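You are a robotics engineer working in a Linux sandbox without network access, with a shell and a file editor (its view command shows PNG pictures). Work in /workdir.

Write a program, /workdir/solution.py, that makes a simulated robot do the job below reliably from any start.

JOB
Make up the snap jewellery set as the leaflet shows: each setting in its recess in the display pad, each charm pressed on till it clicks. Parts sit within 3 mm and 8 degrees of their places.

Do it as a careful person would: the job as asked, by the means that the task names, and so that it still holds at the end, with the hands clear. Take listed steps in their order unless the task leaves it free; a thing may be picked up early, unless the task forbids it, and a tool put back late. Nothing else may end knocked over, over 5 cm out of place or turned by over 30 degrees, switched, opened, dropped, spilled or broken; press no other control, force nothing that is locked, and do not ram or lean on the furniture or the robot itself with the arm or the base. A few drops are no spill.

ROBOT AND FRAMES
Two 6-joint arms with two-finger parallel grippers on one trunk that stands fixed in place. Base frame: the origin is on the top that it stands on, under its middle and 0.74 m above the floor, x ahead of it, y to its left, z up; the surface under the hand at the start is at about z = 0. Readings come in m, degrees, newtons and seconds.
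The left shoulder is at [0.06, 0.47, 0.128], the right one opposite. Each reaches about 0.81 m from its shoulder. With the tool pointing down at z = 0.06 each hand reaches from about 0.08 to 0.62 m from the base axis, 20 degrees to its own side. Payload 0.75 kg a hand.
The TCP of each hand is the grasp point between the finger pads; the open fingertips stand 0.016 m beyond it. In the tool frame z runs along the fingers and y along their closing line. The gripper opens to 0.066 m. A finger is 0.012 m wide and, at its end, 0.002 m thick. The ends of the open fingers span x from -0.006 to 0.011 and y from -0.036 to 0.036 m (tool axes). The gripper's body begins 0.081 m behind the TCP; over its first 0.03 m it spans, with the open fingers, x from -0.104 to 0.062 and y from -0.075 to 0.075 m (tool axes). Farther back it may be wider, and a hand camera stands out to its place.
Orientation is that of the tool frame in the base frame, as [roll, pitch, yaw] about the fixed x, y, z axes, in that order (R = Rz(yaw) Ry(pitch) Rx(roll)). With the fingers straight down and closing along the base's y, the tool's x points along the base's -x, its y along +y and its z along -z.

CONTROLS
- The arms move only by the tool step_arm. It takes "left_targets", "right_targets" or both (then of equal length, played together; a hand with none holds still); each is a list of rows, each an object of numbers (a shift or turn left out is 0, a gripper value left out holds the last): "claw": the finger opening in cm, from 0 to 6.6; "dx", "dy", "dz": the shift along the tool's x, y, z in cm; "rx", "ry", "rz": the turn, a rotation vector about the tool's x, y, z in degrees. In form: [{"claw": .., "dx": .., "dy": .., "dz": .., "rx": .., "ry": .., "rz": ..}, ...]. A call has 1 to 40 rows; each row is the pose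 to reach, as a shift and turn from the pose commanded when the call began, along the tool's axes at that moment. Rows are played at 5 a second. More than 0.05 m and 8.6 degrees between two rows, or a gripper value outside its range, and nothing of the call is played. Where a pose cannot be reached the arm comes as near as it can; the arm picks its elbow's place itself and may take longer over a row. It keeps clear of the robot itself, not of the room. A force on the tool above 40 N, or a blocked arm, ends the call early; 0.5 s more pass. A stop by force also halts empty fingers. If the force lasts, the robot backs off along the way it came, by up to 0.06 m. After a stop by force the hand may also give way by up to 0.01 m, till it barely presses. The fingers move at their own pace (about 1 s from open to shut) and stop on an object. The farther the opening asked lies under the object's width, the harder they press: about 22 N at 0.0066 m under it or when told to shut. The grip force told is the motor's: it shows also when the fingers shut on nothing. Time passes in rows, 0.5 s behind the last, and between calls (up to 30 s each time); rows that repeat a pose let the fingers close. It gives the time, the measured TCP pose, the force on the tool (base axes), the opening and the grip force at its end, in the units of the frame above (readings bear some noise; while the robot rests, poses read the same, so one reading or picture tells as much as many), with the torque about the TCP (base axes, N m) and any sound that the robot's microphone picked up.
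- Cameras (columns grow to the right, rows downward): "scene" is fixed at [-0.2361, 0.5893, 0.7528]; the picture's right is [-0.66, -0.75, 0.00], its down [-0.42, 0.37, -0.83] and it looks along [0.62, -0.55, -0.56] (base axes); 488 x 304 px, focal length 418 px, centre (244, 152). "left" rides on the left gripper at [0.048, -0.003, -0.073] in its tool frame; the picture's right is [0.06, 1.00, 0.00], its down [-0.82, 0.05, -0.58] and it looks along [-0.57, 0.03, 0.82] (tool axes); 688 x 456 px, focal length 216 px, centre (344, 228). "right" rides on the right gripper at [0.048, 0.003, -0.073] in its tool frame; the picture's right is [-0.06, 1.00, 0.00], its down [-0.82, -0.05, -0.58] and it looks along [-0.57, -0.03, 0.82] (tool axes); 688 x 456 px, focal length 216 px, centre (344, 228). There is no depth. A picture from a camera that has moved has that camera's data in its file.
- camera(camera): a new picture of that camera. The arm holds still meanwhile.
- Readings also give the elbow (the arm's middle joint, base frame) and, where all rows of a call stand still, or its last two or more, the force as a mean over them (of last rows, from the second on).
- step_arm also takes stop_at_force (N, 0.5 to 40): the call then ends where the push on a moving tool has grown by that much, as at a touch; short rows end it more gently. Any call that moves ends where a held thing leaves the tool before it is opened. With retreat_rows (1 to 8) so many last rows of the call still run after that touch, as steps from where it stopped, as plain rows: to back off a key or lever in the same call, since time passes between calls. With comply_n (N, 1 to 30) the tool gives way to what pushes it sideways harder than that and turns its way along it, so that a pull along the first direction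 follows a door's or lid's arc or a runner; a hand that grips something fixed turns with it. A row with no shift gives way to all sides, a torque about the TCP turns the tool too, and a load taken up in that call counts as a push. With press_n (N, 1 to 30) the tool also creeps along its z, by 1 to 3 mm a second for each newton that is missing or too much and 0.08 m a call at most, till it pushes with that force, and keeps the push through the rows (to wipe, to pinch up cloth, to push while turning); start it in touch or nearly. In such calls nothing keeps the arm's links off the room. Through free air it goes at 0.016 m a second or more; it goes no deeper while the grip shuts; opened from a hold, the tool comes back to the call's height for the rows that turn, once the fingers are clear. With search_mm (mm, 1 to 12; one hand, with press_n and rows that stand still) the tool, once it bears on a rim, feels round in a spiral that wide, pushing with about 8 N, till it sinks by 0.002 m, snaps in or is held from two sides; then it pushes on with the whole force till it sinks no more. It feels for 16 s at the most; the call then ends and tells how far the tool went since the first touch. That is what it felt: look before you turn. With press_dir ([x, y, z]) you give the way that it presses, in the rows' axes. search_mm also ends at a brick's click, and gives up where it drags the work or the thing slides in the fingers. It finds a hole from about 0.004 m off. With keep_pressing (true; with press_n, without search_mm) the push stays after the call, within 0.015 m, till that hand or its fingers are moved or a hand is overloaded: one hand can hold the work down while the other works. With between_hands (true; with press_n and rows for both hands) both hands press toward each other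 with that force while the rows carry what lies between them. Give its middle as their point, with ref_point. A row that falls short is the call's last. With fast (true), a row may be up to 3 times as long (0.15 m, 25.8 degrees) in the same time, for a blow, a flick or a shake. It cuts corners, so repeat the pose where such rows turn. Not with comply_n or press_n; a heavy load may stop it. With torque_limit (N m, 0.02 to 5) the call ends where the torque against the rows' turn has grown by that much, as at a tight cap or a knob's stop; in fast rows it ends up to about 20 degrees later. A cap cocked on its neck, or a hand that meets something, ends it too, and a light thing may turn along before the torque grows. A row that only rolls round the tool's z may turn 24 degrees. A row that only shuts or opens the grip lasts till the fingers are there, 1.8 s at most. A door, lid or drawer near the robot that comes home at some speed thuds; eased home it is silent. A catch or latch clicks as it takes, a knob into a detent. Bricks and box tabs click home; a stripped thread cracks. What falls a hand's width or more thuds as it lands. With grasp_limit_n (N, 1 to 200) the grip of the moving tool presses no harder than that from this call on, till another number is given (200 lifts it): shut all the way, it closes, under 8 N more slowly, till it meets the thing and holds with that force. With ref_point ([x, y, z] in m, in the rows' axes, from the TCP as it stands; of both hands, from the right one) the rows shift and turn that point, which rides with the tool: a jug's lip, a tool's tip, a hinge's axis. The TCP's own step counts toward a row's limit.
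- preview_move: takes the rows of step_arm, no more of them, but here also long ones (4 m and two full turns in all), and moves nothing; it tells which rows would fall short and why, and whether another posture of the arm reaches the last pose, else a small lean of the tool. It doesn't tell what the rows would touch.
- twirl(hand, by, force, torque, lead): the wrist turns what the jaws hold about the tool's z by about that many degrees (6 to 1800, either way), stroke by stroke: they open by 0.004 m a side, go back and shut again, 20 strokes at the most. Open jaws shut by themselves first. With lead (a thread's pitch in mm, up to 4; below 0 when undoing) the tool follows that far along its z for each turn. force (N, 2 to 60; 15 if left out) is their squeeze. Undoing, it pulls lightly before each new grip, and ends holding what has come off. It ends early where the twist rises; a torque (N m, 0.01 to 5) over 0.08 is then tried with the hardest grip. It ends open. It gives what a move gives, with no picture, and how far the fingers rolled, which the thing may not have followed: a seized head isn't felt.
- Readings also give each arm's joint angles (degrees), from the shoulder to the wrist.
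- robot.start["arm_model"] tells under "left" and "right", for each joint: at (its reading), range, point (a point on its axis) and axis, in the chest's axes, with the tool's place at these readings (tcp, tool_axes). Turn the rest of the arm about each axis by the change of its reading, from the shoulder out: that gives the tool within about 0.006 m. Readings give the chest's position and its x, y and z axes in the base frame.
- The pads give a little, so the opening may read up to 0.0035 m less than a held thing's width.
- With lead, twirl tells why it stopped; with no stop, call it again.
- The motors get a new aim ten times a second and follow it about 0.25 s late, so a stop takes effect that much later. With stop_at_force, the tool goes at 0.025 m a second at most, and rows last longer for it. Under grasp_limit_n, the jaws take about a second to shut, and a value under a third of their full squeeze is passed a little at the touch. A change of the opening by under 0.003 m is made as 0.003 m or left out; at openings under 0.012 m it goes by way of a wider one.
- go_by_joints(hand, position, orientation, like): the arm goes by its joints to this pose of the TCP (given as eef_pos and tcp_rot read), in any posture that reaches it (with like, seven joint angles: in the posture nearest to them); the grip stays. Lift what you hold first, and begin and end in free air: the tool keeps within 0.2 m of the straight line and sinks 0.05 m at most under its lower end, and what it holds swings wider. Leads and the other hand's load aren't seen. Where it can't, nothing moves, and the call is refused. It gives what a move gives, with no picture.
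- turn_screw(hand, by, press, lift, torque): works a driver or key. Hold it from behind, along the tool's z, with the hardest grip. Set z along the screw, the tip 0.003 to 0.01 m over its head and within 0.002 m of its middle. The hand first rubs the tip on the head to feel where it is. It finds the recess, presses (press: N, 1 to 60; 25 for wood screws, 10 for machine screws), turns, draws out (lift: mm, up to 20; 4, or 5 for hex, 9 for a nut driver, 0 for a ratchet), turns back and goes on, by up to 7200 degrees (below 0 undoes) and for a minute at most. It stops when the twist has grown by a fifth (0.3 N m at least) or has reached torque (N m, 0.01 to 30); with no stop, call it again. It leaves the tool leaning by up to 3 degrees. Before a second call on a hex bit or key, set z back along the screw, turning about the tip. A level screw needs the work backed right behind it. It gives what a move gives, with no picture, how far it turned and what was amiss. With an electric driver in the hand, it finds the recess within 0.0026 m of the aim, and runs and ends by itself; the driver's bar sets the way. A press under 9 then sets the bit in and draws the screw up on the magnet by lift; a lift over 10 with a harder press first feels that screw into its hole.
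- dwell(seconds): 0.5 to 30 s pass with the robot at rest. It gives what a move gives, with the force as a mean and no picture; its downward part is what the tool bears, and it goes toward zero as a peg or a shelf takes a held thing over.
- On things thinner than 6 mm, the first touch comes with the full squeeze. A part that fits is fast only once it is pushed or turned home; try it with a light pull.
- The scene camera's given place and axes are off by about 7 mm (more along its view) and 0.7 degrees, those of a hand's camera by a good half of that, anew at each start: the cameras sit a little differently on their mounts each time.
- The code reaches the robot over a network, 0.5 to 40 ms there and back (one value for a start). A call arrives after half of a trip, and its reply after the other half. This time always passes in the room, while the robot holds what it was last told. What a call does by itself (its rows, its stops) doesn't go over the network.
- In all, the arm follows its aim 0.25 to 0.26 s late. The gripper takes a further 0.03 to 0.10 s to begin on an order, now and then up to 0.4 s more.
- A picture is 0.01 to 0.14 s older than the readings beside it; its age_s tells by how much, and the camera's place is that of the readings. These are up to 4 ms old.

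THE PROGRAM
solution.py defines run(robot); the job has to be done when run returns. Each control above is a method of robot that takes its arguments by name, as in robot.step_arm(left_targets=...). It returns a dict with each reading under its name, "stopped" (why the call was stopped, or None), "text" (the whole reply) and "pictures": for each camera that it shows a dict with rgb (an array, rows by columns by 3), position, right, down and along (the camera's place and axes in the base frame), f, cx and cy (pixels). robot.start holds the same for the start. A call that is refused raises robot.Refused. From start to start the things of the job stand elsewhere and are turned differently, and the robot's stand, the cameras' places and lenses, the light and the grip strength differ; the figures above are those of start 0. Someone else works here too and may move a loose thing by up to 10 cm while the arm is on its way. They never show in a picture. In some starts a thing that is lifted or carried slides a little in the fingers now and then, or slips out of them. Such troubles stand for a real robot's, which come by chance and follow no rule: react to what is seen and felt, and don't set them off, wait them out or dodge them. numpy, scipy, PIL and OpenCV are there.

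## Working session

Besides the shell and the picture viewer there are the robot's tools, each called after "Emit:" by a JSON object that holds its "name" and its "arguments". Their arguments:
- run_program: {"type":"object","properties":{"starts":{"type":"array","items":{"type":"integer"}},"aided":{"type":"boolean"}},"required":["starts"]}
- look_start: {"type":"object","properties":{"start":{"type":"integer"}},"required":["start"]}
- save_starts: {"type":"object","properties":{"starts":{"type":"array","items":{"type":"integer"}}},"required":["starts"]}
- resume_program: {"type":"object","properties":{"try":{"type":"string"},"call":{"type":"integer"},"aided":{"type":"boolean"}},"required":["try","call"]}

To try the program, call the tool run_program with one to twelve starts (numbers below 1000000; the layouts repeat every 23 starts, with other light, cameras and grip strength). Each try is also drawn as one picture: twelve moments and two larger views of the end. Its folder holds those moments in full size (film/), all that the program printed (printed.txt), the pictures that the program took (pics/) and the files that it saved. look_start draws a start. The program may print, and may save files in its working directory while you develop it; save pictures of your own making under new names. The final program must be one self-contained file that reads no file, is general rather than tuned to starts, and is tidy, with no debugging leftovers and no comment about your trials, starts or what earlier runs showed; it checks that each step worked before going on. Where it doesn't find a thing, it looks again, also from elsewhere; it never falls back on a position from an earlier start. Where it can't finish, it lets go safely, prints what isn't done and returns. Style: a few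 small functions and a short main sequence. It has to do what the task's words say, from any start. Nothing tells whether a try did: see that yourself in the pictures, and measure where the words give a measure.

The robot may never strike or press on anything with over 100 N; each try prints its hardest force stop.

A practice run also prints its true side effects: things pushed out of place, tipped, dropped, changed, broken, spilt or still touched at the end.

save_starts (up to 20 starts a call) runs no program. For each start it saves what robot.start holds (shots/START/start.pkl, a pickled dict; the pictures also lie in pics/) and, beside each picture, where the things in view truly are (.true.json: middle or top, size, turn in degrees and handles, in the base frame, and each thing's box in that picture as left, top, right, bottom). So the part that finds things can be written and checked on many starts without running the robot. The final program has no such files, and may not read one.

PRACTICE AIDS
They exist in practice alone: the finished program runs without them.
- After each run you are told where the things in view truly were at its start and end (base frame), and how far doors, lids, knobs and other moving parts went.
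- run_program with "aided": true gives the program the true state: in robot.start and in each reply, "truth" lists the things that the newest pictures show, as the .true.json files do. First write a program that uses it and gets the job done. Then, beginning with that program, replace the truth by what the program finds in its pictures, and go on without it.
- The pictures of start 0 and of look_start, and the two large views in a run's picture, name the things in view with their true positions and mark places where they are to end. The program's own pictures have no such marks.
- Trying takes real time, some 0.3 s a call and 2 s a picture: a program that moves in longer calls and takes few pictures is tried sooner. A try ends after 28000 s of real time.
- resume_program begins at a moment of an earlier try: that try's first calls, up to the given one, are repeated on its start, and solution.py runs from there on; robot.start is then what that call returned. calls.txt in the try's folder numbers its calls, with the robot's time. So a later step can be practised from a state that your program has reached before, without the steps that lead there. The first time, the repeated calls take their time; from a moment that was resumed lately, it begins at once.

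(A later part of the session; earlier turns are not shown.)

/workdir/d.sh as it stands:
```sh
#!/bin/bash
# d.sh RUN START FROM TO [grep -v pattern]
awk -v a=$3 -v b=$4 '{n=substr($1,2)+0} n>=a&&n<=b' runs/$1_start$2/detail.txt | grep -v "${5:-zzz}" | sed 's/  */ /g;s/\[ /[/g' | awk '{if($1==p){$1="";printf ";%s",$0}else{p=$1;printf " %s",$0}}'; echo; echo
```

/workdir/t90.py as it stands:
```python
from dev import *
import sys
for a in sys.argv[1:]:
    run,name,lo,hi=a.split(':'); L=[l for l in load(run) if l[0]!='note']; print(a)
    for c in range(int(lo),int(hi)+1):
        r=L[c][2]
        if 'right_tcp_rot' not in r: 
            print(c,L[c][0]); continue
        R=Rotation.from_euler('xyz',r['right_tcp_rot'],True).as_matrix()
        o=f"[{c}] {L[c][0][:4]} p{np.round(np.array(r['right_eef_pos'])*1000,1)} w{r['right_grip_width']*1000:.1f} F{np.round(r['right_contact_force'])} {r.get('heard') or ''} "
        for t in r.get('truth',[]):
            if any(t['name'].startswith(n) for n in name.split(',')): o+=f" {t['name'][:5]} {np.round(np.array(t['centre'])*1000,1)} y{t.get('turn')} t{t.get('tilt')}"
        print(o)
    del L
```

Emit:
{"name": "run_program", "arguments": {"starts": [69,71,72,73,76,78,81,82,83,84,86,89], "aided": true}}

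```text
start 69: the program ran to its end; ended at 761 s after 471 calls; force stops 0; side effects: none; picture: runs/032_start69/film.png
truly, at the start (base frame, m): hair slide middle [0.479, 0.023, 0.006], turned -94.0 degrees; long pendant middle [0.382, 0.059, 0.006], turned -93.0 degrees; heart brooch middle [0.308, -0.022, 0.006], turned -88.0 degrees; drop earring middle [0.237, 0.069, 0.006], turned -23.0 degrees; drop earring middle [0.296, 0.052, 0.006], turned 165.0 degrees; pink snap charm middle [0.207, -0.259, 0.006], turned -89.0 degrees; blue snap charm middle [0.412, -0.377, 0.006], turned 175.0 degrees; pink snap charm middle [0.564, -0.446, 0.006], turned -162.0 degrees; green snap charm middle [0.496, -0.373, 0.006], turned 27.0 degrees; pink snap charm middle [0.25, -0.049, 0.006], turned 146.0 degrees; blue snap charm middle [0.222, -0.429, 0.006], turned 148.0 degrees; green snap charm middle [0.184, -0.165, 0.006], turned -11.0 degrees; white snap charm middle [0.355, -0.543, 0.006], turned -116.0 degrees; yellow snap charm middle [0.313, -0.487, 0.006], turned -149.0 degrees; yellow snap charm middle [0.252, -0.384, 0.006], turned -77.0 degrees; moulding base plate middle [0.375, 0.374, 0.033], turned -90.0 degrees
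truly, at the end (base frame, m): hair slide middle [0.426, -0.227, 0.021], turned -90.0 degrees; long pendant middle [0.352, -0.19, 0.021], turned -89.0 degrees; heart brooch middle [0.411, -0.119, 0.021], turned -90.0 degrees; drop earring middle [0.336, -0.252, 0.021], turned -88.0 degrees; drop earring middle [0.335, -0.129, 0.021], turned -90.0 degrees; pink snap charm middle [0.426, -0.182, 0.029], turned -104.0 degrees; white snap charm middle [0.426, -0.208, 0.029], turned 36.0 degrees; blue snap charm middle [0.427, -0.234, 0.029], turned -109.0 degrees; pink snap charm middle [0.374, -0.19, 0.029], turned -10.0 degrees; green snap charm middle [0.425, -0.134, 0.029], turned 72.0 degrees; white snap charm middle [0.4, -0.119, 0.029], turned -99.0 degrees; pink snap charm middle [0.427, -0.26, 0.029], turned 146.0 degrees; blue snap charm middle [0.425, -0.105, 0.029], turned -167.0 degrees; green snap charm middle [0.322, -0.191, 0.029], turned -72.0 degrees; white snap charm middle [0.348, -0.19, 0.029], turned -86.0 degrees; yellow snap charm middle [0.329, -0.252, 0.029], turned -104.0 degrees
471 All done.
real 1299 cpu 101 calls 575

start 71: the program ran to its end; ended at 842 s after 532 calls; force stops 0; side effects: none; picture: runs/032_start71/film.png
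truly, at the start (base frame, m): hair slide middle [0.532, 0.068, 0.006], turned -178.0 degrees; long pendant middle [0.142, -0.077, 0.006], turned -2.0 degrees; heart brooch middle [0.393, 0.013, 0.006], turned -145.0 degrees; drop earring middle [0.478, 0.157, 0.006], turned 3.0 degrees; drop earring middle [0.503, -0.238, 0.006], turned -22.0 degrees; pink snap charm middle [0.236, -0.261, 0.006], turned -91.0 degrees; white snap charm middle [0.353, -0.352, 0.006], turned 50.0 degrees; blue snap charm middle [0.441, -0.336, 0.006], turned -165.0 degrees; pink snap charm middle [0.495, -0.095, 0.006], turned -9.0 degrees; green snap charm middle [0.256, -0.025, 0.006], turned -102.0 degrees; white snap charm middle [0.45, -0.454, 0.006], turned 174.0 degrees; pink snap charm middle [0.298, -0.36, 0.006], turned -57.0 degrees; blue snap charm middle [0.511, -0.543, 0.006], turned 66.0 degrees; green snap charm middle [0.478, -0.363, 0.006], turned 95.0 degrees; white snap charm middle [0.251, -0.115, 0.006], turned -154.0 degrees; yellow snap charm middle [0.173, -0.234, 0.006], turned 80.0 degrees
truly, at the end (base frame, m): hair slide middle [0.426, -0.227, 0.021], turned -90.0 degrees; long pendant middle [0.351, -0.19, 0.021], turned -89.0 degrees; heart brooch middle [0.41, -0.118, 0.021], turned -91.0 degrees; drop earring middle [0.335, -0.253, 0.021], turned -91.0 degrees; drop earring middle [0.335, -0.129, 0.021], turned -90.0 degrees; pink snap charm middle [0.426, -0.26, 0.029], turned -60.0 degrees; white snap charm middle [0.347, -0.19, 0.029], turned 36.0 degrees; blue snap charm middle [0.426, -0.234, 0.029], turned -30.0 degrees; pink snap charm middle [0.426, -0.182, 0.029], turned -8.0 degrees; green snap charm middle [0.321, -0.19, 0.029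], turned -162.0 degrees; white snap charm middle [0.399, -0.118, 0.029], turned 173.0 degrees; pink snap charm middle [0.373, -0.19, 0.029], turned -40.0 degrees; blue snap charm middle [0.424, -0.104, 0.029], turned 125.0 degrees; green snap charm middle [0.424, -0.133, 0.029], turned 140.0 degrees; white snap charm middle [0.426, -0.208, 0.029], turned -123.0 degrees; yellow snap charm middle [0.329, -0.129, 0.029], turned 64.0 degrees
532 All done.
real 1407 cpu 103 calls 637

start 72: the program ran to its end; ended at 922 s after 591 calls; force stops 0; side effects: none; picture: runs/032_start72/film.png
truly, at the start (base frame, m): hair slide middle [0.222, -0.027, 0.006], turned 177.0 degrees; long pendant middle [0.404, 0.07, 0.006], turned -86.0 degrees; heart brooch middle [0.363, 0.003, 0.006], turned -90.0 degrees; drop earring middle [0.221, 0.066, 0.006], turned -175.0 degrees; drop earring middle [0.317, 0.07, 0.006], turned -85.0 degrees; pink snap charm middle [0.236, -0.247, 0.006], turned 5.0 degrees; white snap charm middle [0.563, -0.443, 0.006], turned -141.0 degrees; blue snap charm middle [0.357, -0.348, 0.006], turned 81.0 degrees; pink snap charm middle [0.391, -0.502, 0.006], turned 146.0 degrees; green snap charm middle [0.177, -0.238, 0.006], turned -85.0 degrees; white snap charm middle [0.318, -0.381, 0.006], turned -126.0 degrees; pink snap charm middle [0.472, -0.347, 0.006], turned -164.0 degrees; blue snap charm middle [0.213, -0.172, 0.006], turned -20.0 degrees; green snap charm middle [0.233, -0.375, 0.006], turned 79.0 degrees; white snap charm middle [0.318, -0.463, 0.006], turned 45.0 degrees; yellow snap charm middle [0.172, -0.352, 0.006], turned 44.0 degrees
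truly, at the end (base frame, m): hair slide middle [0.427, -0.225, 0.021], turned -90.0 degrees; long pendant middle [0.352, -0.189, 0.021], turned -90.0 degrees; heart brooch middle [0.411, -0.117, 0.021], turned -91.0 degrees; drop earring middle [0.336, -0.251, 0.021], turned -91.0 degrees; drop earring middle [0.336, -0.127, 0.021], turned -90.0 degrees; pink snap charm middle [0.374, -0.189, 0.029], turned 8.0 degrees; white snap charm middle [0.4, -0.117, 0.029], turned -142.0 degrees; blue snap charm middle [0.425, -0.103, 0.029], turned 109.0 degrees; pink snap charm middle [0.427, -0.259, 0.029], turned -123.0 degrees; green snap charm middle [0.322, -0.189, 0.029], turned -147.0 degrees; white snap charm middle [0.427, -0.207, 0.029], turned -51.0 degrees; pink snap charm middle [0.427, -0.181, 0.029], turned -149.0 degrees; blue snap charm middle [0.427, -0.233, 0.029], turned -5.0 degrees; green snap charm middle [0.425, -0.132, 0.029], turned 111.0 degrees; white snap charm middle [0.348, -0.189, 0.029], turned 44.0 degrees; yellow snap charm middle [0.329, -0.251, 0.029], turned 30.0 degrees
203 earring into its recess: it does not show seated
591 All done.
real 1464 cpu 121 calls 723

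start 73: the program ran to its end; ended at 874 s after 545 calls; force stops 0; side effects: none; picture: runs/032_start73/film.png
truly, at the start (base frame, m): hair slide middle [0.404, 0.003, 0.006], turned 95.0 degrees; long pendant middle [0.223, -0.009, 0.006], turned 26.0 degrees; heart brooch middle [0.317, 0.024, 0.006], turned 95.0 degrees; drop earring middle [0.056, -0.195, 0.006], turned 89.0 degrees; drop earring middle [0.186, -0.402, 0.006], turned 104.0 degrees; pink snap charm middle [0.119, -0.099, 0.006], turned 75.0 degrees; white snap charm middle [0.107, -0.306, 0.006], turned 79.0 degrees; blue snap charm middle [0.122, -0.213, 0.006], turned -123.0 degrees; pink snap charm middle [0.279, -0.475, 0.006], turned 69.0 degrees; green snap charm middle [0.361, -0.393, 0.006], turned -94.0 degrees; pink snap charm middle [0.395, -0.293, 0.006], turned -70.0 degrees; blue snap charm middle [0.42, -0.223, 0.006], turned -5.0 degrees; white snap charm middle [0.283, -0.37, 0.006], turned -97.0 degrees; yellow snap charm middle [0.374, -0.351, 0.006], turned 10.0 degrees; yellow snap charm middle [0.396, -0.151, 0.006], turned 161.0 degrees; mould box leaflet middle [0.539, 0.374, 0.133], turned -90.0 degrees
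truly, at the end (base frame, m): hair slide middle [0.326, -0.225, 0.021], turned -90.0 degrees; long pendant middle [0.252, -0.19, 0.021], turned -91.0 degrees; heart brooch middle [0.311, -0.117, 0.021], turned -90.0 degrees; drop earring middle [0.235, -0.128, 0.021], turned -93.0 degrees; drop earring middle [0.235, -0.252, 0.021], turned -90.0 degrees; pink snap charm middle [0.326, -0.258, 0.029], turned 75.0 degrees; white snap charm middle [0.3, -0.117, 0.029], turned -175.0 degrees; blue snap charm middle [0.325, -0.103, 0.029], turned -130.0 degrees; pink snap charm middle [0.274, -0.19, 0.029], turned 128.0 degrees; green snap charm middle [0.222, -0.189, 0.029], turned -124.0 degrees; white snap charm middle [0.327, -0.206, 0.029], turned -58.0 degrees; pink snap charm middle [0.327, -0.18, 0.029], turned -174.0 degrees; blue snap charm middle [0.326, -0.232, 0.029], turned -80.0 degrees; green snap charm middle [0.325, -0.132, 0.029], turned 27.0 degrees; white snap charm middle [0.248, -0.19, 0.029], turned -113.0 degrees; yellow snap charm middle [0.229, -0.252, 0.029], turned 55.0 degrees
345 blue charm on the heart: stopped in row 13 (right hand): the held thing left the tool
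393 green charm on the heart: there is no way to grip it
401 green charm on the heart: there is no way to grip it
409 green charm on the heart: there is no way to grip it
545 All done.
real 1435 cpu 133 calls 674

start 76: the program ran to its end; ended at 793 s after 486 calls; force stops 0; side effects: none; picture: runs/032_start76/film.png
truly, at the start (base frame, m): hair slide middle [0.604, 0.088, 0.006], turned 31.0 degrees; long pendant middle [0.437, -0.015, 0.006], turned -64.0 degrees; heart brooch middle [0.324, 0.012, 0.006], turned 105.0 degrees; drop earring middle [0.175, 0.08, 0.006], turned -112.0 degrees; drop earring middle [0.129, -0.031, 0.006], turned 55.0 degrees; white snap charm middle [0.597, -0.474, 0.006], turned 151.0 degrees; blue snap charm middle [0.362, -0.376, 0.006], turned -123.0 degrees; pink snap charm middle [0.228, -0.465, 0.006], turned -115.0 degrees; green snap charm middle [0.175, -0.161, 0.006], turned -105.0 degrees; white snap charm middle [0.296, -0.347, 0.006], turned -74.0 degrees; pink snap charm middle [0.336, -0.468, 0.006], turned -157.0 degrees; blue snap charm middle [0.315, -0.387, 0.006], turned -76.0 degrees; green snap charm middle [0.246, -0.308, 0.006], turned -45.0 degrees; white snap charm middle [0.423, -0.478, 0.006], turned 58.0 degrees; yellow snap charm middle [0.467, -0.35, 0.006], turned 43.0 degrees; yellow snap charm middle [0.412, -0.338, 0.006], turned 55.0 degrees
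truly, at the end (base frame, m): hair slide middle [0.426, -0.226, 0.021], turned -90.0 degrees; long pendant middle [0.351, -0.191, 0.021], turned -90.0 degrees; heart brooch middle [0.41, -0.118, 0.021], turned -90.0 degrees; drop earring middle [0.335, -0.253, 0.021], turned -90.0 degrees; drop earring middle [0.334, -0.129, 0.021], turned -89.0 degrees; pink snap charm middle [0.425, -0.181, 0.029], turned 141.0 degrees; white snap charm middle [0.399, -0.118, 0.029], turned -135.0 degrees; blue snap charm middle [0.426, -0.233, 0.029], turned -63.0 degrees; pink snap charm middle [0.373, -0.191, 0.029], turned -69.0 degrees; green snap charm middle [0.424, -0.132, 0.029], turned -104.0 degrees; white snap charm middle [0.426, -0.207, 0.029], turned -18.0 degrees; pink snap charm middle [0.426, -0.259, 0.029], turned -82.0 degrees; blue snap charm middle [0.424, -0.103, 0.029], turned -46.0 degrees; green snap charm middle [0.321, -0.191, 0.029], turned -90.0 degrees; white snap charm middle [0.347, -0.191, 0.029], turned 73.0 degrees; yellow snap charm middle [0.328, -0.253, 0.029], turned 59.0 degrees
486 All done.
real 1346 cpu 119 calls 587

start 78: the program ran to its end; ended at 716 s after 460 calls; force stops 0; side effects: none; picture: runs/032_start78/film.png
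truly, at the start (base frame, m): hair slide middle [0.46, 0.034, 0.006], turned -134.0 degrees; long pendant middle [0.296, -0.002, 0.006], turned -33.0 degrees; heart brooch middle [0.201, -0.248, 0.006], turned -153.0 degrees; drop earring middle [0.127, 0.047, 0.006], turned -156.0 degrees; drop earring middle [0.496, -0.182, 0.006], turned -10.0 degrees; pink snap charm middle [0.359, -0.45, 0.006], turned -109.0 degrees; white snap charm middle [0.223, -0.166, 0.006], turned 94.0 degrees; blue snap charm middle [0.42, -0.466, 0.006], turned -40.0 degrees; pink snap charm middle [0.208, -0.471, 0.006], turned 48.0 degrees; green snap charm middle [0.268, -0.381, 0.006], turned -26.0 degrees; white snap charm middle [0.404, -0.512, 0.006], turned 143.0 degrees; pink snap charm middle [0.375, -0.334, 0.006], turned -8.0 degrees; blue snap charm middle [0.492, -0.481, 0.006], turned -170.0 degrees; green snap charm middle [0.267, -0.579, 0.006], turned 54.0 degrees; white snap charm middle [0.294, -0.52, 0.006], turned -117.0 degrees; yellow snap charm middle [0.187, -0.341, 0.006], turned 116.0 degrees
truly, at the end (base frame, m): hair slide middle [0.428, -0.226, 0.021], turned -90.0 degrees; long pendant middle [0.352, -0.19, 0.021], turned -90.0 degrees; heart brooch middle [0.411, -0.119, 0.021], turned -89.0 degrees; drop earring middle [0.335, -0.253, 0.021], turned -92.0 degrees; drop earring middle [0.335, -0.129, 0.021], turned -89.0 degrees; pink snap charm middle [0.428, -0.259, 0.029], turned -19.0 degrees; white snap charm middle [0.428, -0.207, 0.029], turned 109.0 degrees; blue snap charm middle [0.428, -0.233, 0.029], turned 51.0 degrees; pink snap charm middle [0.374, -0.19, 0.029], turned 93.0 degrees; green snap charm middle [0.322, -0.19,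 0.029], turned -56.0 degrees; white snap charm middle [0.348, -0.19, 0.029], turned 143.0 degrees; pink snap charm middle [0.428, -0.181, 0.029], turned -37.0 degrees; blue snap charm middle [0.425, -0.104, 0.029], turned -124.0 degrees; green snap charm middle [0.425, -0.133, 0.029], turned 69.0 degrees; white snap charm middle [0.4, -0.119, 0.029], turned 79.0 degrees; yellow snap charm middle [0.328, -0.252, 0.029], turned 115.0 degrees
460 All done.
real 1245 cpu 84 calls 551

start 81: the program ran to its end; ended at 826 s after 522 calls; force stops 0; side effects: none; picture: runs/032_start81/film.png
truly, at the start (base frame, m): hair slide middle [0.465, 0.014, 0.006], turned -82.0 degrees; long pendant middle [0.367, 0.064, 0.006], turned -100.0 degrees; heart brooch middle [0.364, -0.022, 0.006], turned -103.0 degrees; drop earring middle [0.243, 0.065, 0.006], turned 63.0 degrees; drop earring middle [0.254, -0.026, 0.006], turned -22.0 degrees; pink snap charm middle [0.227, -0.115, 0.006], turned -38.0 degrees; white snap charm middle [0.073, -0.336, 0.006], turned -18.0 degrees; blue snap charm middle [0.263, -0.355, 0.006], turned -146.0 degrees; pink snap charm middle [0.151, -0.307, 0.006], turned 113.0 degrees; green snap charm middle [0.192, -0.389, 0.006], turned -22.0 degrees; white snap charm middle [0.199, -0.178, 0.006], turned -176.0 degrees; pink snap charm middle [0.234, -0.299, 0.006], turned -137.0 degrees; blue snap charm middle [0.494, -0.086, 0.006], turned 147.0 degrees; green snap charm middle [0.305, -0.331, 0.006], turned 166.0 degrees; white snap charm middle [0.5, -0.474, 0.006], turned -179.0 degrees; yellow snap charm middle [0.332, -0.4, 0.006], turned 148.0 degrees
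truly, at the end (base frame, m): hair slide middle [0.426, -0.227, 0.021], turned -90.0 degrees; long pendant middle [0.351, -0.191, 0.021], turned -91.0 degrees; heart brooch middle [0.411, -0.119, 0.021], turned -90.0 degrees; drop earring middle [0.335, -0.253, 0.021], turned -89.0 degrees; drop earring middle [0.335, -0.129, 0.021], turned -90.0 degrees; pink snap charm middle [0.426, -0.182, 0.029], turned -68.0 degrees; white snap charm middle [0.4, -0.119, 0.029], turned 72.0 degrees; blue snap charm middle [0.425, -0.105, 0.029], turned -131.0 degrees; pink snap charm middle [0.373, -0.191, 0.029], turned 98.0 degrees; green snap charm middle [0.424, -0.134, 0.029], turned 39.0 degrees; white snap charm middle [0.426, -0.208, 0.029], turned -161.0 degrees; pink snap charm middle [0.426, -0.26, 0.029], turned -106.0 degrees; blue snap charm middle [0.426, -0.234, 0.029], turned -168.0 degrees; green snap charm middle [0.321, -0.19, 0.029], turned 76.0 degrees; white snap charm middle [0.347, -0.191, 0.029], turned -180.0 degrees; yellow snap charm middle [0.329, -0.129, 0.029], turned -69.0 degrees
522 All done.
real 1349 cpu 104 calls 626

start 82: the program ran to its end; ended at 814 s after 519 calls; force stops 0; side effects: none; picture: runs/032_start82/film.png
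truly, at the start (base frame, m): hair slide middle [0.498, 0.037, 0.006], turned -104.0 degrees; long pendant middle [0.384, 0.062, 0.006], turned -93.0 degrees; heart brooch middle [0.352, -0.012, 0.006], turned 176.0 degrees; drop earring middle [0.191, -0.196, 0.006], turned -164.0 degrees; drop earring middle [0.233, -0.133, 0.006], turned 35.0 degrees; pink snap charm middle [0.338, -0.331, 0.006], turned 95.0 degrees; white snap charm middle [0.158, -0.139, 0.006], turned 113.0 degrees; blue snap charm middle [0.16, -0.381, 0.006], turned 96.0 degrees; pink snap charm middle [0.363, -0.446, 0.006], turned 41.0 degrees; green snap charm middle [0.5, -0.289, 0.006], turned -23.0 degrees; white snap charm middle [0.412, -0.451, 0.006], turned -108.0 degrees; pink snap charm middle [0.391, -0.387, 0.006], turned -172.0 degrees; blue snap charm middle [0.474, -0.382, 0.006], turned -117.0 degrees; green snap charm middle [0.112, -0.172, 0.006], turned 65.0 degrees; white snap charm middle [0.239, -0.313, 0.006], turned -70.0 degrees; yellow snap charm middle [0.129, -0.214, 0.006], turned -142.0 degrees
truly, at the end (base frame, m): hair slide middle [0.425, -0.227, 0.021], turned -90.0 degrees; long pendant middle [0.351, -0.19, 0.021], turned -89.0 degrees; heart brooch middle [0.41, -0.119, 0.021], turned -90.0 degrees; drop earring middle [0.334, -0.253, 0.021], turned -91.0 degrees; drop earring middle [0.335, -0.129, 0.021], turned -90.0 degrees; pink snap charm middle [0.425, -0.182, 0.029], turned 35.0 degrees; white snap charm middle [0.347, -0.19, 0.029], turned 55.0 degrees; blue snap charm middle [0.424, -0.105, 0.029], turned 35.0 degrees; pink snap charm middle [0.373, -0.19, 0.029], turned 87.0 degrees; green snap charm middle [0.321, -0.191, 0.029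], turned -54.0 degrees; white snap charm middle [0.399, -0.119, 0.029], turned -109.0 degrees; pink snap charm middle [0.426, -0.26, 0.029], turned -112.0 degrees; blue snap charm middle [0.426, -0.234, 0.029], turned -57.0 degrees; green snap charm middle [0.424, -0.134, 0.029], turned 64.0 degrees; white snap charm middle [0.426, -0.208, 0.029], turned -40.0 degrees; yellow snap charm middle [0.328, -0.129, 0.029], turned -173.0 degrees
519 All done.
real 1362 cpu 101 calls 623

start 83: the program ran to its end; ended at 899 s after 559 calls; force stops 0; side effects: none; picture: runs/032_start83/film.png
truly, at the start (base frame, m): hair slide middle [0.493, 0.004, 0.006], turned -96.0 degrees; long pendant middle [0.402, 0.035, 0.006], turned -119.0 degrees; heart brooch middle [0.305, 0.023, 0.006], turned 176.0 degrees; drop earring middle [0.094, -0.054, 0.006], turned -16.0 degrees; drop earring middle [0.497, 0.111, 0.006], turned -49.0 degrees; pink snap charm middle [0.355, -0.35, 0.006], turned 170.0 degrees; white snap charm middle [0.462, -0.412, 0.006], turned -88.0 degrees; blue snap charm middle [0.295, -0.38, 0.006], turned 112.0 degrees; pink snap charm middle [0.299, -0.544, 0.006], turned -152.0 degrees; green snap charm middle [0.183, -0.361, 0.006], turned -110.0 degrees; white snap charm middle [0.368, -0.039, 0.006], turned 64.0 degrees; pink snap charm middle [0.213, -0.46, 0.006], turned 150.0 degrees; blue snap charm middle [0.487, -0.115, 0.006], turned -84.0 degrees; green snap charm middle [0.512, -0.299, 0.006], turned 67.0 degrees; white snap charm middle [0.406, -0.477, 0.006], turned 78.0 degrees; yellow snap charm middle [0.252, -0.289, 0.006], turned 90.0 degrees
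truly, at the end (base frame, m): hair slide middle [0.426, -0.227, 0.021], turned -90.0 degrees; long pendant middle [0.353, -0.19, 0.021], turned -91.0 degrees; heart brooch middle [0.411, -0.118, 0.021], turned -91.0 degrees; drop earring middle [0.335, -0.128, 0.021], turned -91.0 degrees; drop earring middle [0.335, -0.253, 0.021], turned -88.0 degrees; pink snap charm middle [0.426, -0.182, 0.029], turned -175.0 degrees; white snap charm middle [0.348, -0.19, 0.029], turned -88.0 degrees; blue snap charm middle [0.425, -0.104, 0.029], turned 142.0 degrees; pink snap charm middle [0.374, -0.19, 0.029], turned -92.0 degrees; green snap charm middle [0.425, -0.133, 0.029], turned -80.0 degrees; white snap charm middle [0.426, -0.208, 0.029], turned 94.0 degrees; pink snap charm middle [0.427, -0.26, 0.029], turned -120.0 degrees; blue snap charm middle [0.426, -0.234, 0.029], turned -9.0 degrees; green snap charm middle [0.322, -0.19, 0.029], turned 22.0 degrees; white snap charm middle [0.4, -0.118, 0.029], turned -103.0 degrees; yellow snap charm middle [0.329, -0.128, 0.029], turned 90.0 degrees
559 All done.
real 1588 cpu 102 calls 667

start 84: the program ran to its end; ended at 880 s after 555 calls; force stops 0; side effects: none; picture: runs/032_start84/film.png
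truly, at the start (base frame, m): hair slide middle [0.521, 0.092, 0.006], turned -44.0 degrees; long pendant middle [0.188, -0.183, 0.006], turned -34.0 degrees; heart brooch middle [0.466, -0.012, 0.006], turned 3.0 degrees; drop earring middle [0.291, -0.029, 0.006], turned -110.0 degrees; drop earring middle [0.381, 0.003, 0.006], turned -135.0 degrees; pink snap charm middle [0.583, -0.48, 0.006], turned 116.0 degrees; white snap charm middle [0.112, -0.243, 0.006], turned 15.0 degrees; blue snap charm middle [0.203, -0.279, 0.006], turned -6.0 degrees; pink snap charm middle [0.38, -0.407, 0.006], turned -116.0 degrees; green snap charm middle [0.23, -0.454, 0.006], turned -167.0 degrees; white snap charm middle [0.314, -0.347, 0.006], turned 82.0 degrees; pink snap charm middle [0.446, -0.344, 0.006], turned -173.0 degrees; blue snap charm middle [0.348, -0.459, 0.006], turned -140.0 degrees; green snap charm middle [0.256, -0.508, 0.006], turned -2.0 degrees; white snap charm middle [0.447, -0.595, 0.006], turned 124.0 degrees; yellow snap charm middle [0.268, -0.421, 0.006], turned 151.0 degrees
truly, at the end (base frame, m): hair slide middle [0.427, -0.225, 0.021], turned -89.0 degrees; long pendant middle [0.352, -0.189, 0.021], turned -90.0 degrees; heart brooch middle [0.411, -0.119, 0.021], turned -90.0 degrees; drop earring middle [0.336, -0.128, 0.021], turned -91.0 degrees; drop earring middle [0.335, -0.252, 0.021], turned -94.0 degrees; pink snap charm middle [0.374, -0.189, 0.029], turned 146.0 degrees; white snap charm middle [0.348, -0.189, 0.029], turned 26.0 degrees; blue snap charm middle [0.428, -0.232, 0.029], turned 23.0 degrees; pink snap charm middle [0.428, -0.258, 0.029], turned -54.0 degrees; green snap charm middle [0.322, -0.19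, 0.029], turned 170.0 degrees; white snap charm middle [0.427, -0.206, 0.029], turned 144.0 degrees; pink snap charm middle [0.427, -0.18, 0.029], turned -143.0 degrees; blue snap charm middle [0.425, -0.104, 0.029], turned -95.0 degrees; green snap charm middle [0.425, -0.133, 0.029], turned 74.0 degrees; white snap charm middle [0.4, -0.119, 0.029], turned -117.0 degrees; yellow snap charm middle [0.329, -0.252, 0.029], turned -180.0 degrees
314 white charm on the pendant: stopped in row 13 (right hand): the held thing left the tool
327 fallen upturned [ 0.321 -0.132  0.018] -5 False
346 fallen upturned [ 0.238 -0.19   0.   ] -69 True
361 fallen on edge [ 0.232 -0.189  0.   ] 148 True
555 All done.
real 1500 cpu 119 calls 673

start 86: the program ran to its end; ended at 819 s after 531 calls; force stops 0; side effects: none; picture: runs/032_start86/film.png
truly, at the start (base frame, m): hair slide middle [0.495, -0.002, 0.006], turned -86.0 degrees; long pendant middle [0.414, 0.023, 0.006], turned -36.0 degrees; heart brooch middle [0.113, 0.048, 0.006], turned 149.0 degrees; drop earring middle [0.116, -0.072, 0.006], turned 0.0 degrees; drop earring middle [0.205, 0.014, 0.006], turned -75.0 degrees; pink snap charm middle [0.39, -0.432, 0.006], turned 85.0 degrees; white snap charm middle [0.496, -0.323, 0.006], turned 165.0 degrees; blue snap charm middle [0.147, -0.271, 0.006], turned 109.0 degrees; pink snap charm middle [0.194, -0.554, 0.006], turned -120.0 degrees; green snap charm middle [0.22, -0.054, 0.006], turned 112.0 degrees; white snap charm middle [0.18, -0.446, 0.006], turned -134.0 degrees; pink snap charm middle [0.512, -0.444, 0.006], turned 26.0 degrees; blue snap charm middle [0.279, -0.424, 0.006], turned 135.0 degrees; yellow snap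 charm middle [0.355, -0.4, 0.006], turned -90.0 degrees; yellow snap charm middle [0.251, -0.308, 0.006], turned -66.0 degrees; moulding base plate middle [0.375, 0.374, 0.033], turned -90.0 degrees
truly, at the end (base frame, m): hair slide middle [0.427, -0.226, 0.021], turned -90.0 degrees; long pendant middle [0.352, -0.19, 0.021], turned -90.0 degrees; heart brooch middle [0.411, -0.119, 0.021], turned -90.0 degrees; drop earring middle [0.335, -0.252, 0.021], turned -92.0 degrees; drop earring middle [0.335, -0.128, 0.021], turned -89.0 degrees; pink snap charm middle [0.427, -0.181, 0.029], turned 114.0 degrees; white snap charm middle [0.427, -0.207, 0.029], turned -119.0 degrees; blue snap charm middle [0.427, -0.233, 0.029], turned 124.0 degrees; pink snap charm middle [0.373, -0.19, 0.029], turned -75.0 degrees; green snap charm middle [0.424, -0.133, 0.029], turned 110.0 degrees; white snap charm middle [0.347, -0.19, 0.029], turned -135.0 degrees; pink snap charm middle [0.427, -0.259, 0.029], turned 131.0 degrees; blue snap charm middle [0.424, -0.104, 0.029], turned 165.0 degrees; green snap charm middle [0.321, -0.19, 0.029], turned 66.0 degrees; white snap charm middle [0.399, -0.119, 0.029], turned -76.0 degrees; yellow snap charm middle [0.328, -0.252, 0.029], turned -60.0 degrees
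531 All done.
real 1369 cpu 91 calls 628

start 89: the program ran to its end; ended at 851 s after 541 calls; force stops 0; side effects: none; picture: runs/032_start89/film.png
truly, at the start (base frame, m): hair slide middle [0.494, 0.025, 0.006], turned -77.0 degrees; long pendant middle [0.365, 0.054, 0.006], turned -94.0 degrees; heart brooch middle [0.403, -0.016, 0.006], turned -87.0 degrees; drop earring middle [0.182, -0.111, 0.006], turned -116.0 degrees; drop earring middle [0.5, -0.092, 0.006], turned -55.0 degrees; pink snap charm middle [0.493, -0.404, 0.006], turned -178.0 degrees; white snap charm middle [0.499, -0.464, 0.006], turned -81.0 degrees; blue snap charm middle [0.287, -0.4, 0.006], turned 42.0 degrees; pink snap charm middle [0.158, -0.345, 0.006], turned -38.0 degrees; green snap charm middle [0.203, -0.177, 0.006], turned -20.0 degrees; white snap charm middle [0.438, -0.441, 0.006], turned 70.0 degrees; pink snap charm middle [0.308, -0.532, 0.006], turned 176.0 degrees; blue snap charm middle [0.485, -0.155, 0.006], turned 91.0 degrees; green snap charm middle [0.21, -0.359, 0.006], turned -98.0 degrees; white snap charm middle [0.219, -0.228, 0.006], turned 105.0 degrees; yellow snap charm middle [0.47, -0.342, 0.006], turned -34.0 degrees
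truly, at the end (base frame, m): hair slide middle [0.427, -0.226, 0.021], turned -90.0 degrees; long pendant middle [0.352, -0.189, 0.021], turned -90.0 degrees; heart brooch middle [0.411, -0.118, 0.021], turned -91.0 degrees; drop earring middle [0.336, -0.252, 0.021], turned -90.0 degrees; drop earring middle [0.336, -0.127, 0.021], turned -90.0 degrees; pink snap charm middle [0.426, -0.181, 0.029], turned -147.0 degrees; white snap charm middle [0.4, -0.117, 0.029], turned 98.0 degrees; blue snap charm middle [0.425, -0.103, 0.029], turned 72.0 degrees; pink snap charm middle [0.427, -0.259, 0.029], turned -174.0 degrees; green snap charm middle [0.322, -0.189, 0.029], turned -80.0 degrees; white snap charm middle [0.348, -0.189, 0.029], turned 70.0 degrees; pink snap charm middle [0.374, -0.189, 0.029], turned -123.0 degrees; blue snap charm middle [0.427, -0.233, 0.029], turned -178.0 degrees; green snap charm middle [0.424, -0.132, 0.029], turned -70.0 degrees; white snap charm middle [0.427, -0.207, 0.029], turned 167.0 degrees; yellow snap charm middle [0.329, -0.127, 0.029], turned 10.0 degrees
270 white charm on the slide: it and its place do not both show
541 All done.
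real 1414 cpu 108 calls 656
```

```bash
cd /workdir; ./d.sh 032 73 338 480 "fit\|land\| = \|confirm" | head -c 4500; ./d.sh 032 72 185 216 "land\| = \|confirm" | head -c 1500; ./d.sh 032 89 255 300 "land\| = \|confirm" | head -c 2500; timeout 300 python t90.py 032_start72:drop:192:202 | sed 's/yNone //g;s/  */ /g;s/\[ /[/g;s/ step//' | cut -c1-150
```

```text
 [343] grip -1.1 [-0.3 -0.2 -0.4] [345] !!! blue charm on the heart: stopped in row 13 (right hand): the held thing left the tool; the commanded pose is now the measured one [348] leaflet 0.58 [0.432 -0.157] -0.7 [354] found yellow [0.382 -0.127 0. ] 0.47; found blue [0.311 -0.057 0.018] 0.42; blue right False 0 18 [0.311 -0.057 0.018] [361] grip -0.8 [-2.3 -0.5 -0.5] [364] held [-0.6 0. -0. ] [0. 0. -0.] [369] blue right True 0 18 [0.323 -0.004 0. ] [377] grip -0.8 [-0.5 -0.3 -0.8] [380] held [-0. -0. 0.] [0. -0. 0.]; pad 77 0.82 [-0.5 0.5] [385] above [0.4 -0. 0. ] roll -5 [386] down [0.5 -0.6 1.3] 4.8 [390] end [0.5 -0. -0.4] 18.2 True [393] !!! green charm on the heart: there is no way to grip it [395] leaflet 0.57 [0.432 -0.16 ] 0.0 [401] found yellow [0.382 -0.127 0. ] 0.38; !!! green charm on the heart: there is no way to grip it [403] leaflet 0.58 [0.432 -0.16 ] 0.0 [409] found yellow [0.382 -0.127 0. ] 0.4; !!! green charm on the heart: there is no way to grip it [411] leaflet 0.58 [0.432 -0.16 ] 0.0 [417] found yellow [0.382 -0.127 0. ] 0.41 [431] route 60 47 56 [445] found green [0.163 -0.426 0. ] 0.32; found white [0.094 -0.284 0. ] 0.27; found yellow [0.361 -0.328 0. ] 0.24; found yellow [0.382 -0.127 0. ] 0.24; green right False 38 18 [0.163 -0.426 0. ] [452] grip -1.4 [2.1 0.1 0.6] [455] held [0.3 -0. 0.2] [-0. 0. -0.] [460] green right True 0 18 [0.304 -0.403 0. ] [467] grip -0.8 [-1.8 0. -0.1] [470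] held [0.5 0.2 0. ] [0. -0. -0.]; pad 64 0.6 [-0. 0.1] [472] above [0. 0.3 -0. ] roll -22 [473] down [-0. -0.2 1.2] 4.7 [476] end [-0.1 0. -0.4] 18.1 True [479] white right True 7 18 [0.094 -0.284 0. ]

 [185] fit 1.15 1.06 0.78; grip -1.6 [-0.2 -0. -0.3] [188] fit 1.25 1.23 0.79; held [0.9 -0. -2.9] [0. -1. -0.]; pad 187 0.82 [-0.5 0.3] [192] above [0.4 0.2 -0. ] roll 47 [193] down [1.3 1.4 5.3] 8.5 [194] wiggled [1.3 1.4 5.1] 8.4 [195] wiggled [0.1 0. 2.9] 7.7 [196] wiggled [0.1 0.1 2.8] 7.2 [201] pad 98 0.78 [-0. 0.7]; fit 1.43 1.25 1.0; side 28 0 [0.7 0.2 0. ] [0.35 -0.45 1. ] [203] pad 144 0.88 [0.7 -0.2]; fit 1.34 1.34 1.0; side -28 0 [0.5 -0.1 0. ] [-0.52 0.25 1. ]; seated earring 1.2 0.1 1.3; !!! earring into its recess: it does not show seated [205] leaflet 0.58 [0.492 -0.078] 4.8 [211] fit 1.28 1.32 1.0; fit 1.29 1.01 1.0; fit 1.62 0.86 1.0; found earring [0.327 -0.13 0.018] 0.91; found blue [0.211 -0.174 0. ] 0.26; odd [] [213] pad 116 0.92 [-0.6 -0.1]; fit 1.43 1.22 1.0; side 28 0 [0.7 0.2 0. ] [0.36 -0.44 1. ] [215] pad 140 0.89 [0.4 -0. ]; fit 1.35 1.34 1.0; side -28 0 [0.4 -0.2 0. ] [-0.52 0.26 1. ]; seated earring 1.2 0.0 1.2; earring right False 0 26 [0.327 -0.13 0.018]

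 [263] grip -1.2 [1.7 -0.1 0.7] [266] held [0. 0. -0.] [-0. 0. -0.] [268] held [-0. -0. -0.] [-0. 0. -0.] [270] held [0. 0. 0.] [-0. 0. -0.]; !!! white charm on the slide: it and its place do not both show [273] held [0.2 0.2 -0. ] [-0. -0. -0.] [280] leaflet 0.51 [0.557 -0.186] 0.7 [286] found white [0.508 -0.207 0. ] 0.51; found blue [0.498 -0.153 0. ] 0.42; white right True 0 18 [0.508 -0.207 0. ] [294] grip -1.2 [0.1 0.1 -0.8] [297] held [0. -0. 0.] [0. 0. 0.] [299] held [-0.5 -1.2 -0. ] [0. 0. 0.]; pad 79 0.85 [-0.2 -0.6]; fit 1.46 1.58 0.56

032_start72:drop:192:202
[192] p[336.2 -129.7 39.2] w24.4 F[-0. -0. -0.] drop [221. 66. 6.] t0 drop [338. -126. 28.] t1
[193] p[336.2 -129.5 35.1] w24.4 F[-1. -2. 8.] drop [221. 66. 6.] t0 drop [338. -126. 24.] t1
[194] p[336.2 -129.5 34.9] w24.4 F[-1. -2. 8.] drop [221. 66. 6.] t0 drop [338. -126. 24.] t3
[195] p[335. -130.9 32.7] w24.4 F[-4. -3. 8.] drop [221. 66. 6.] t0 drop [336. -128. 22.] t3
[196] p[335. -130.8 32.6] w24.4 F[-3. -2. 7.] drop [221. 66. 6.] t0 drop [336. -128. 22.] t3
[197] p[334.9 -130.8 32.6] w24.4 F[0. -1. 0.] drop [221. 66. 6.] t0 drop [336. -128. 22.] t3
[198] p[335.2 -131.2 32.8] w34.6 F[1. 1. -1.] drop [221. 66. 6.] t0 drop [336. -128. 22.] t3
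[199] p[334.8 -130.5 92.9] w34.6 F[-0. -1. -2.] drop [221. 66. 6.] t0 drop [336. -128. 22.] t3
[200] p[385.2 -133.6 93.1] w66.0 F[-3. -2. -0.] drop [221. 66. 6.] t0 drop [336. -128. 22.] t3
201 camera
[202] p[320.5 -80.8 95.9] w66.0 F[-1. -3. -0.] drop [221. 66. 6.] t0 drop [336. -128. 22.] t3
```

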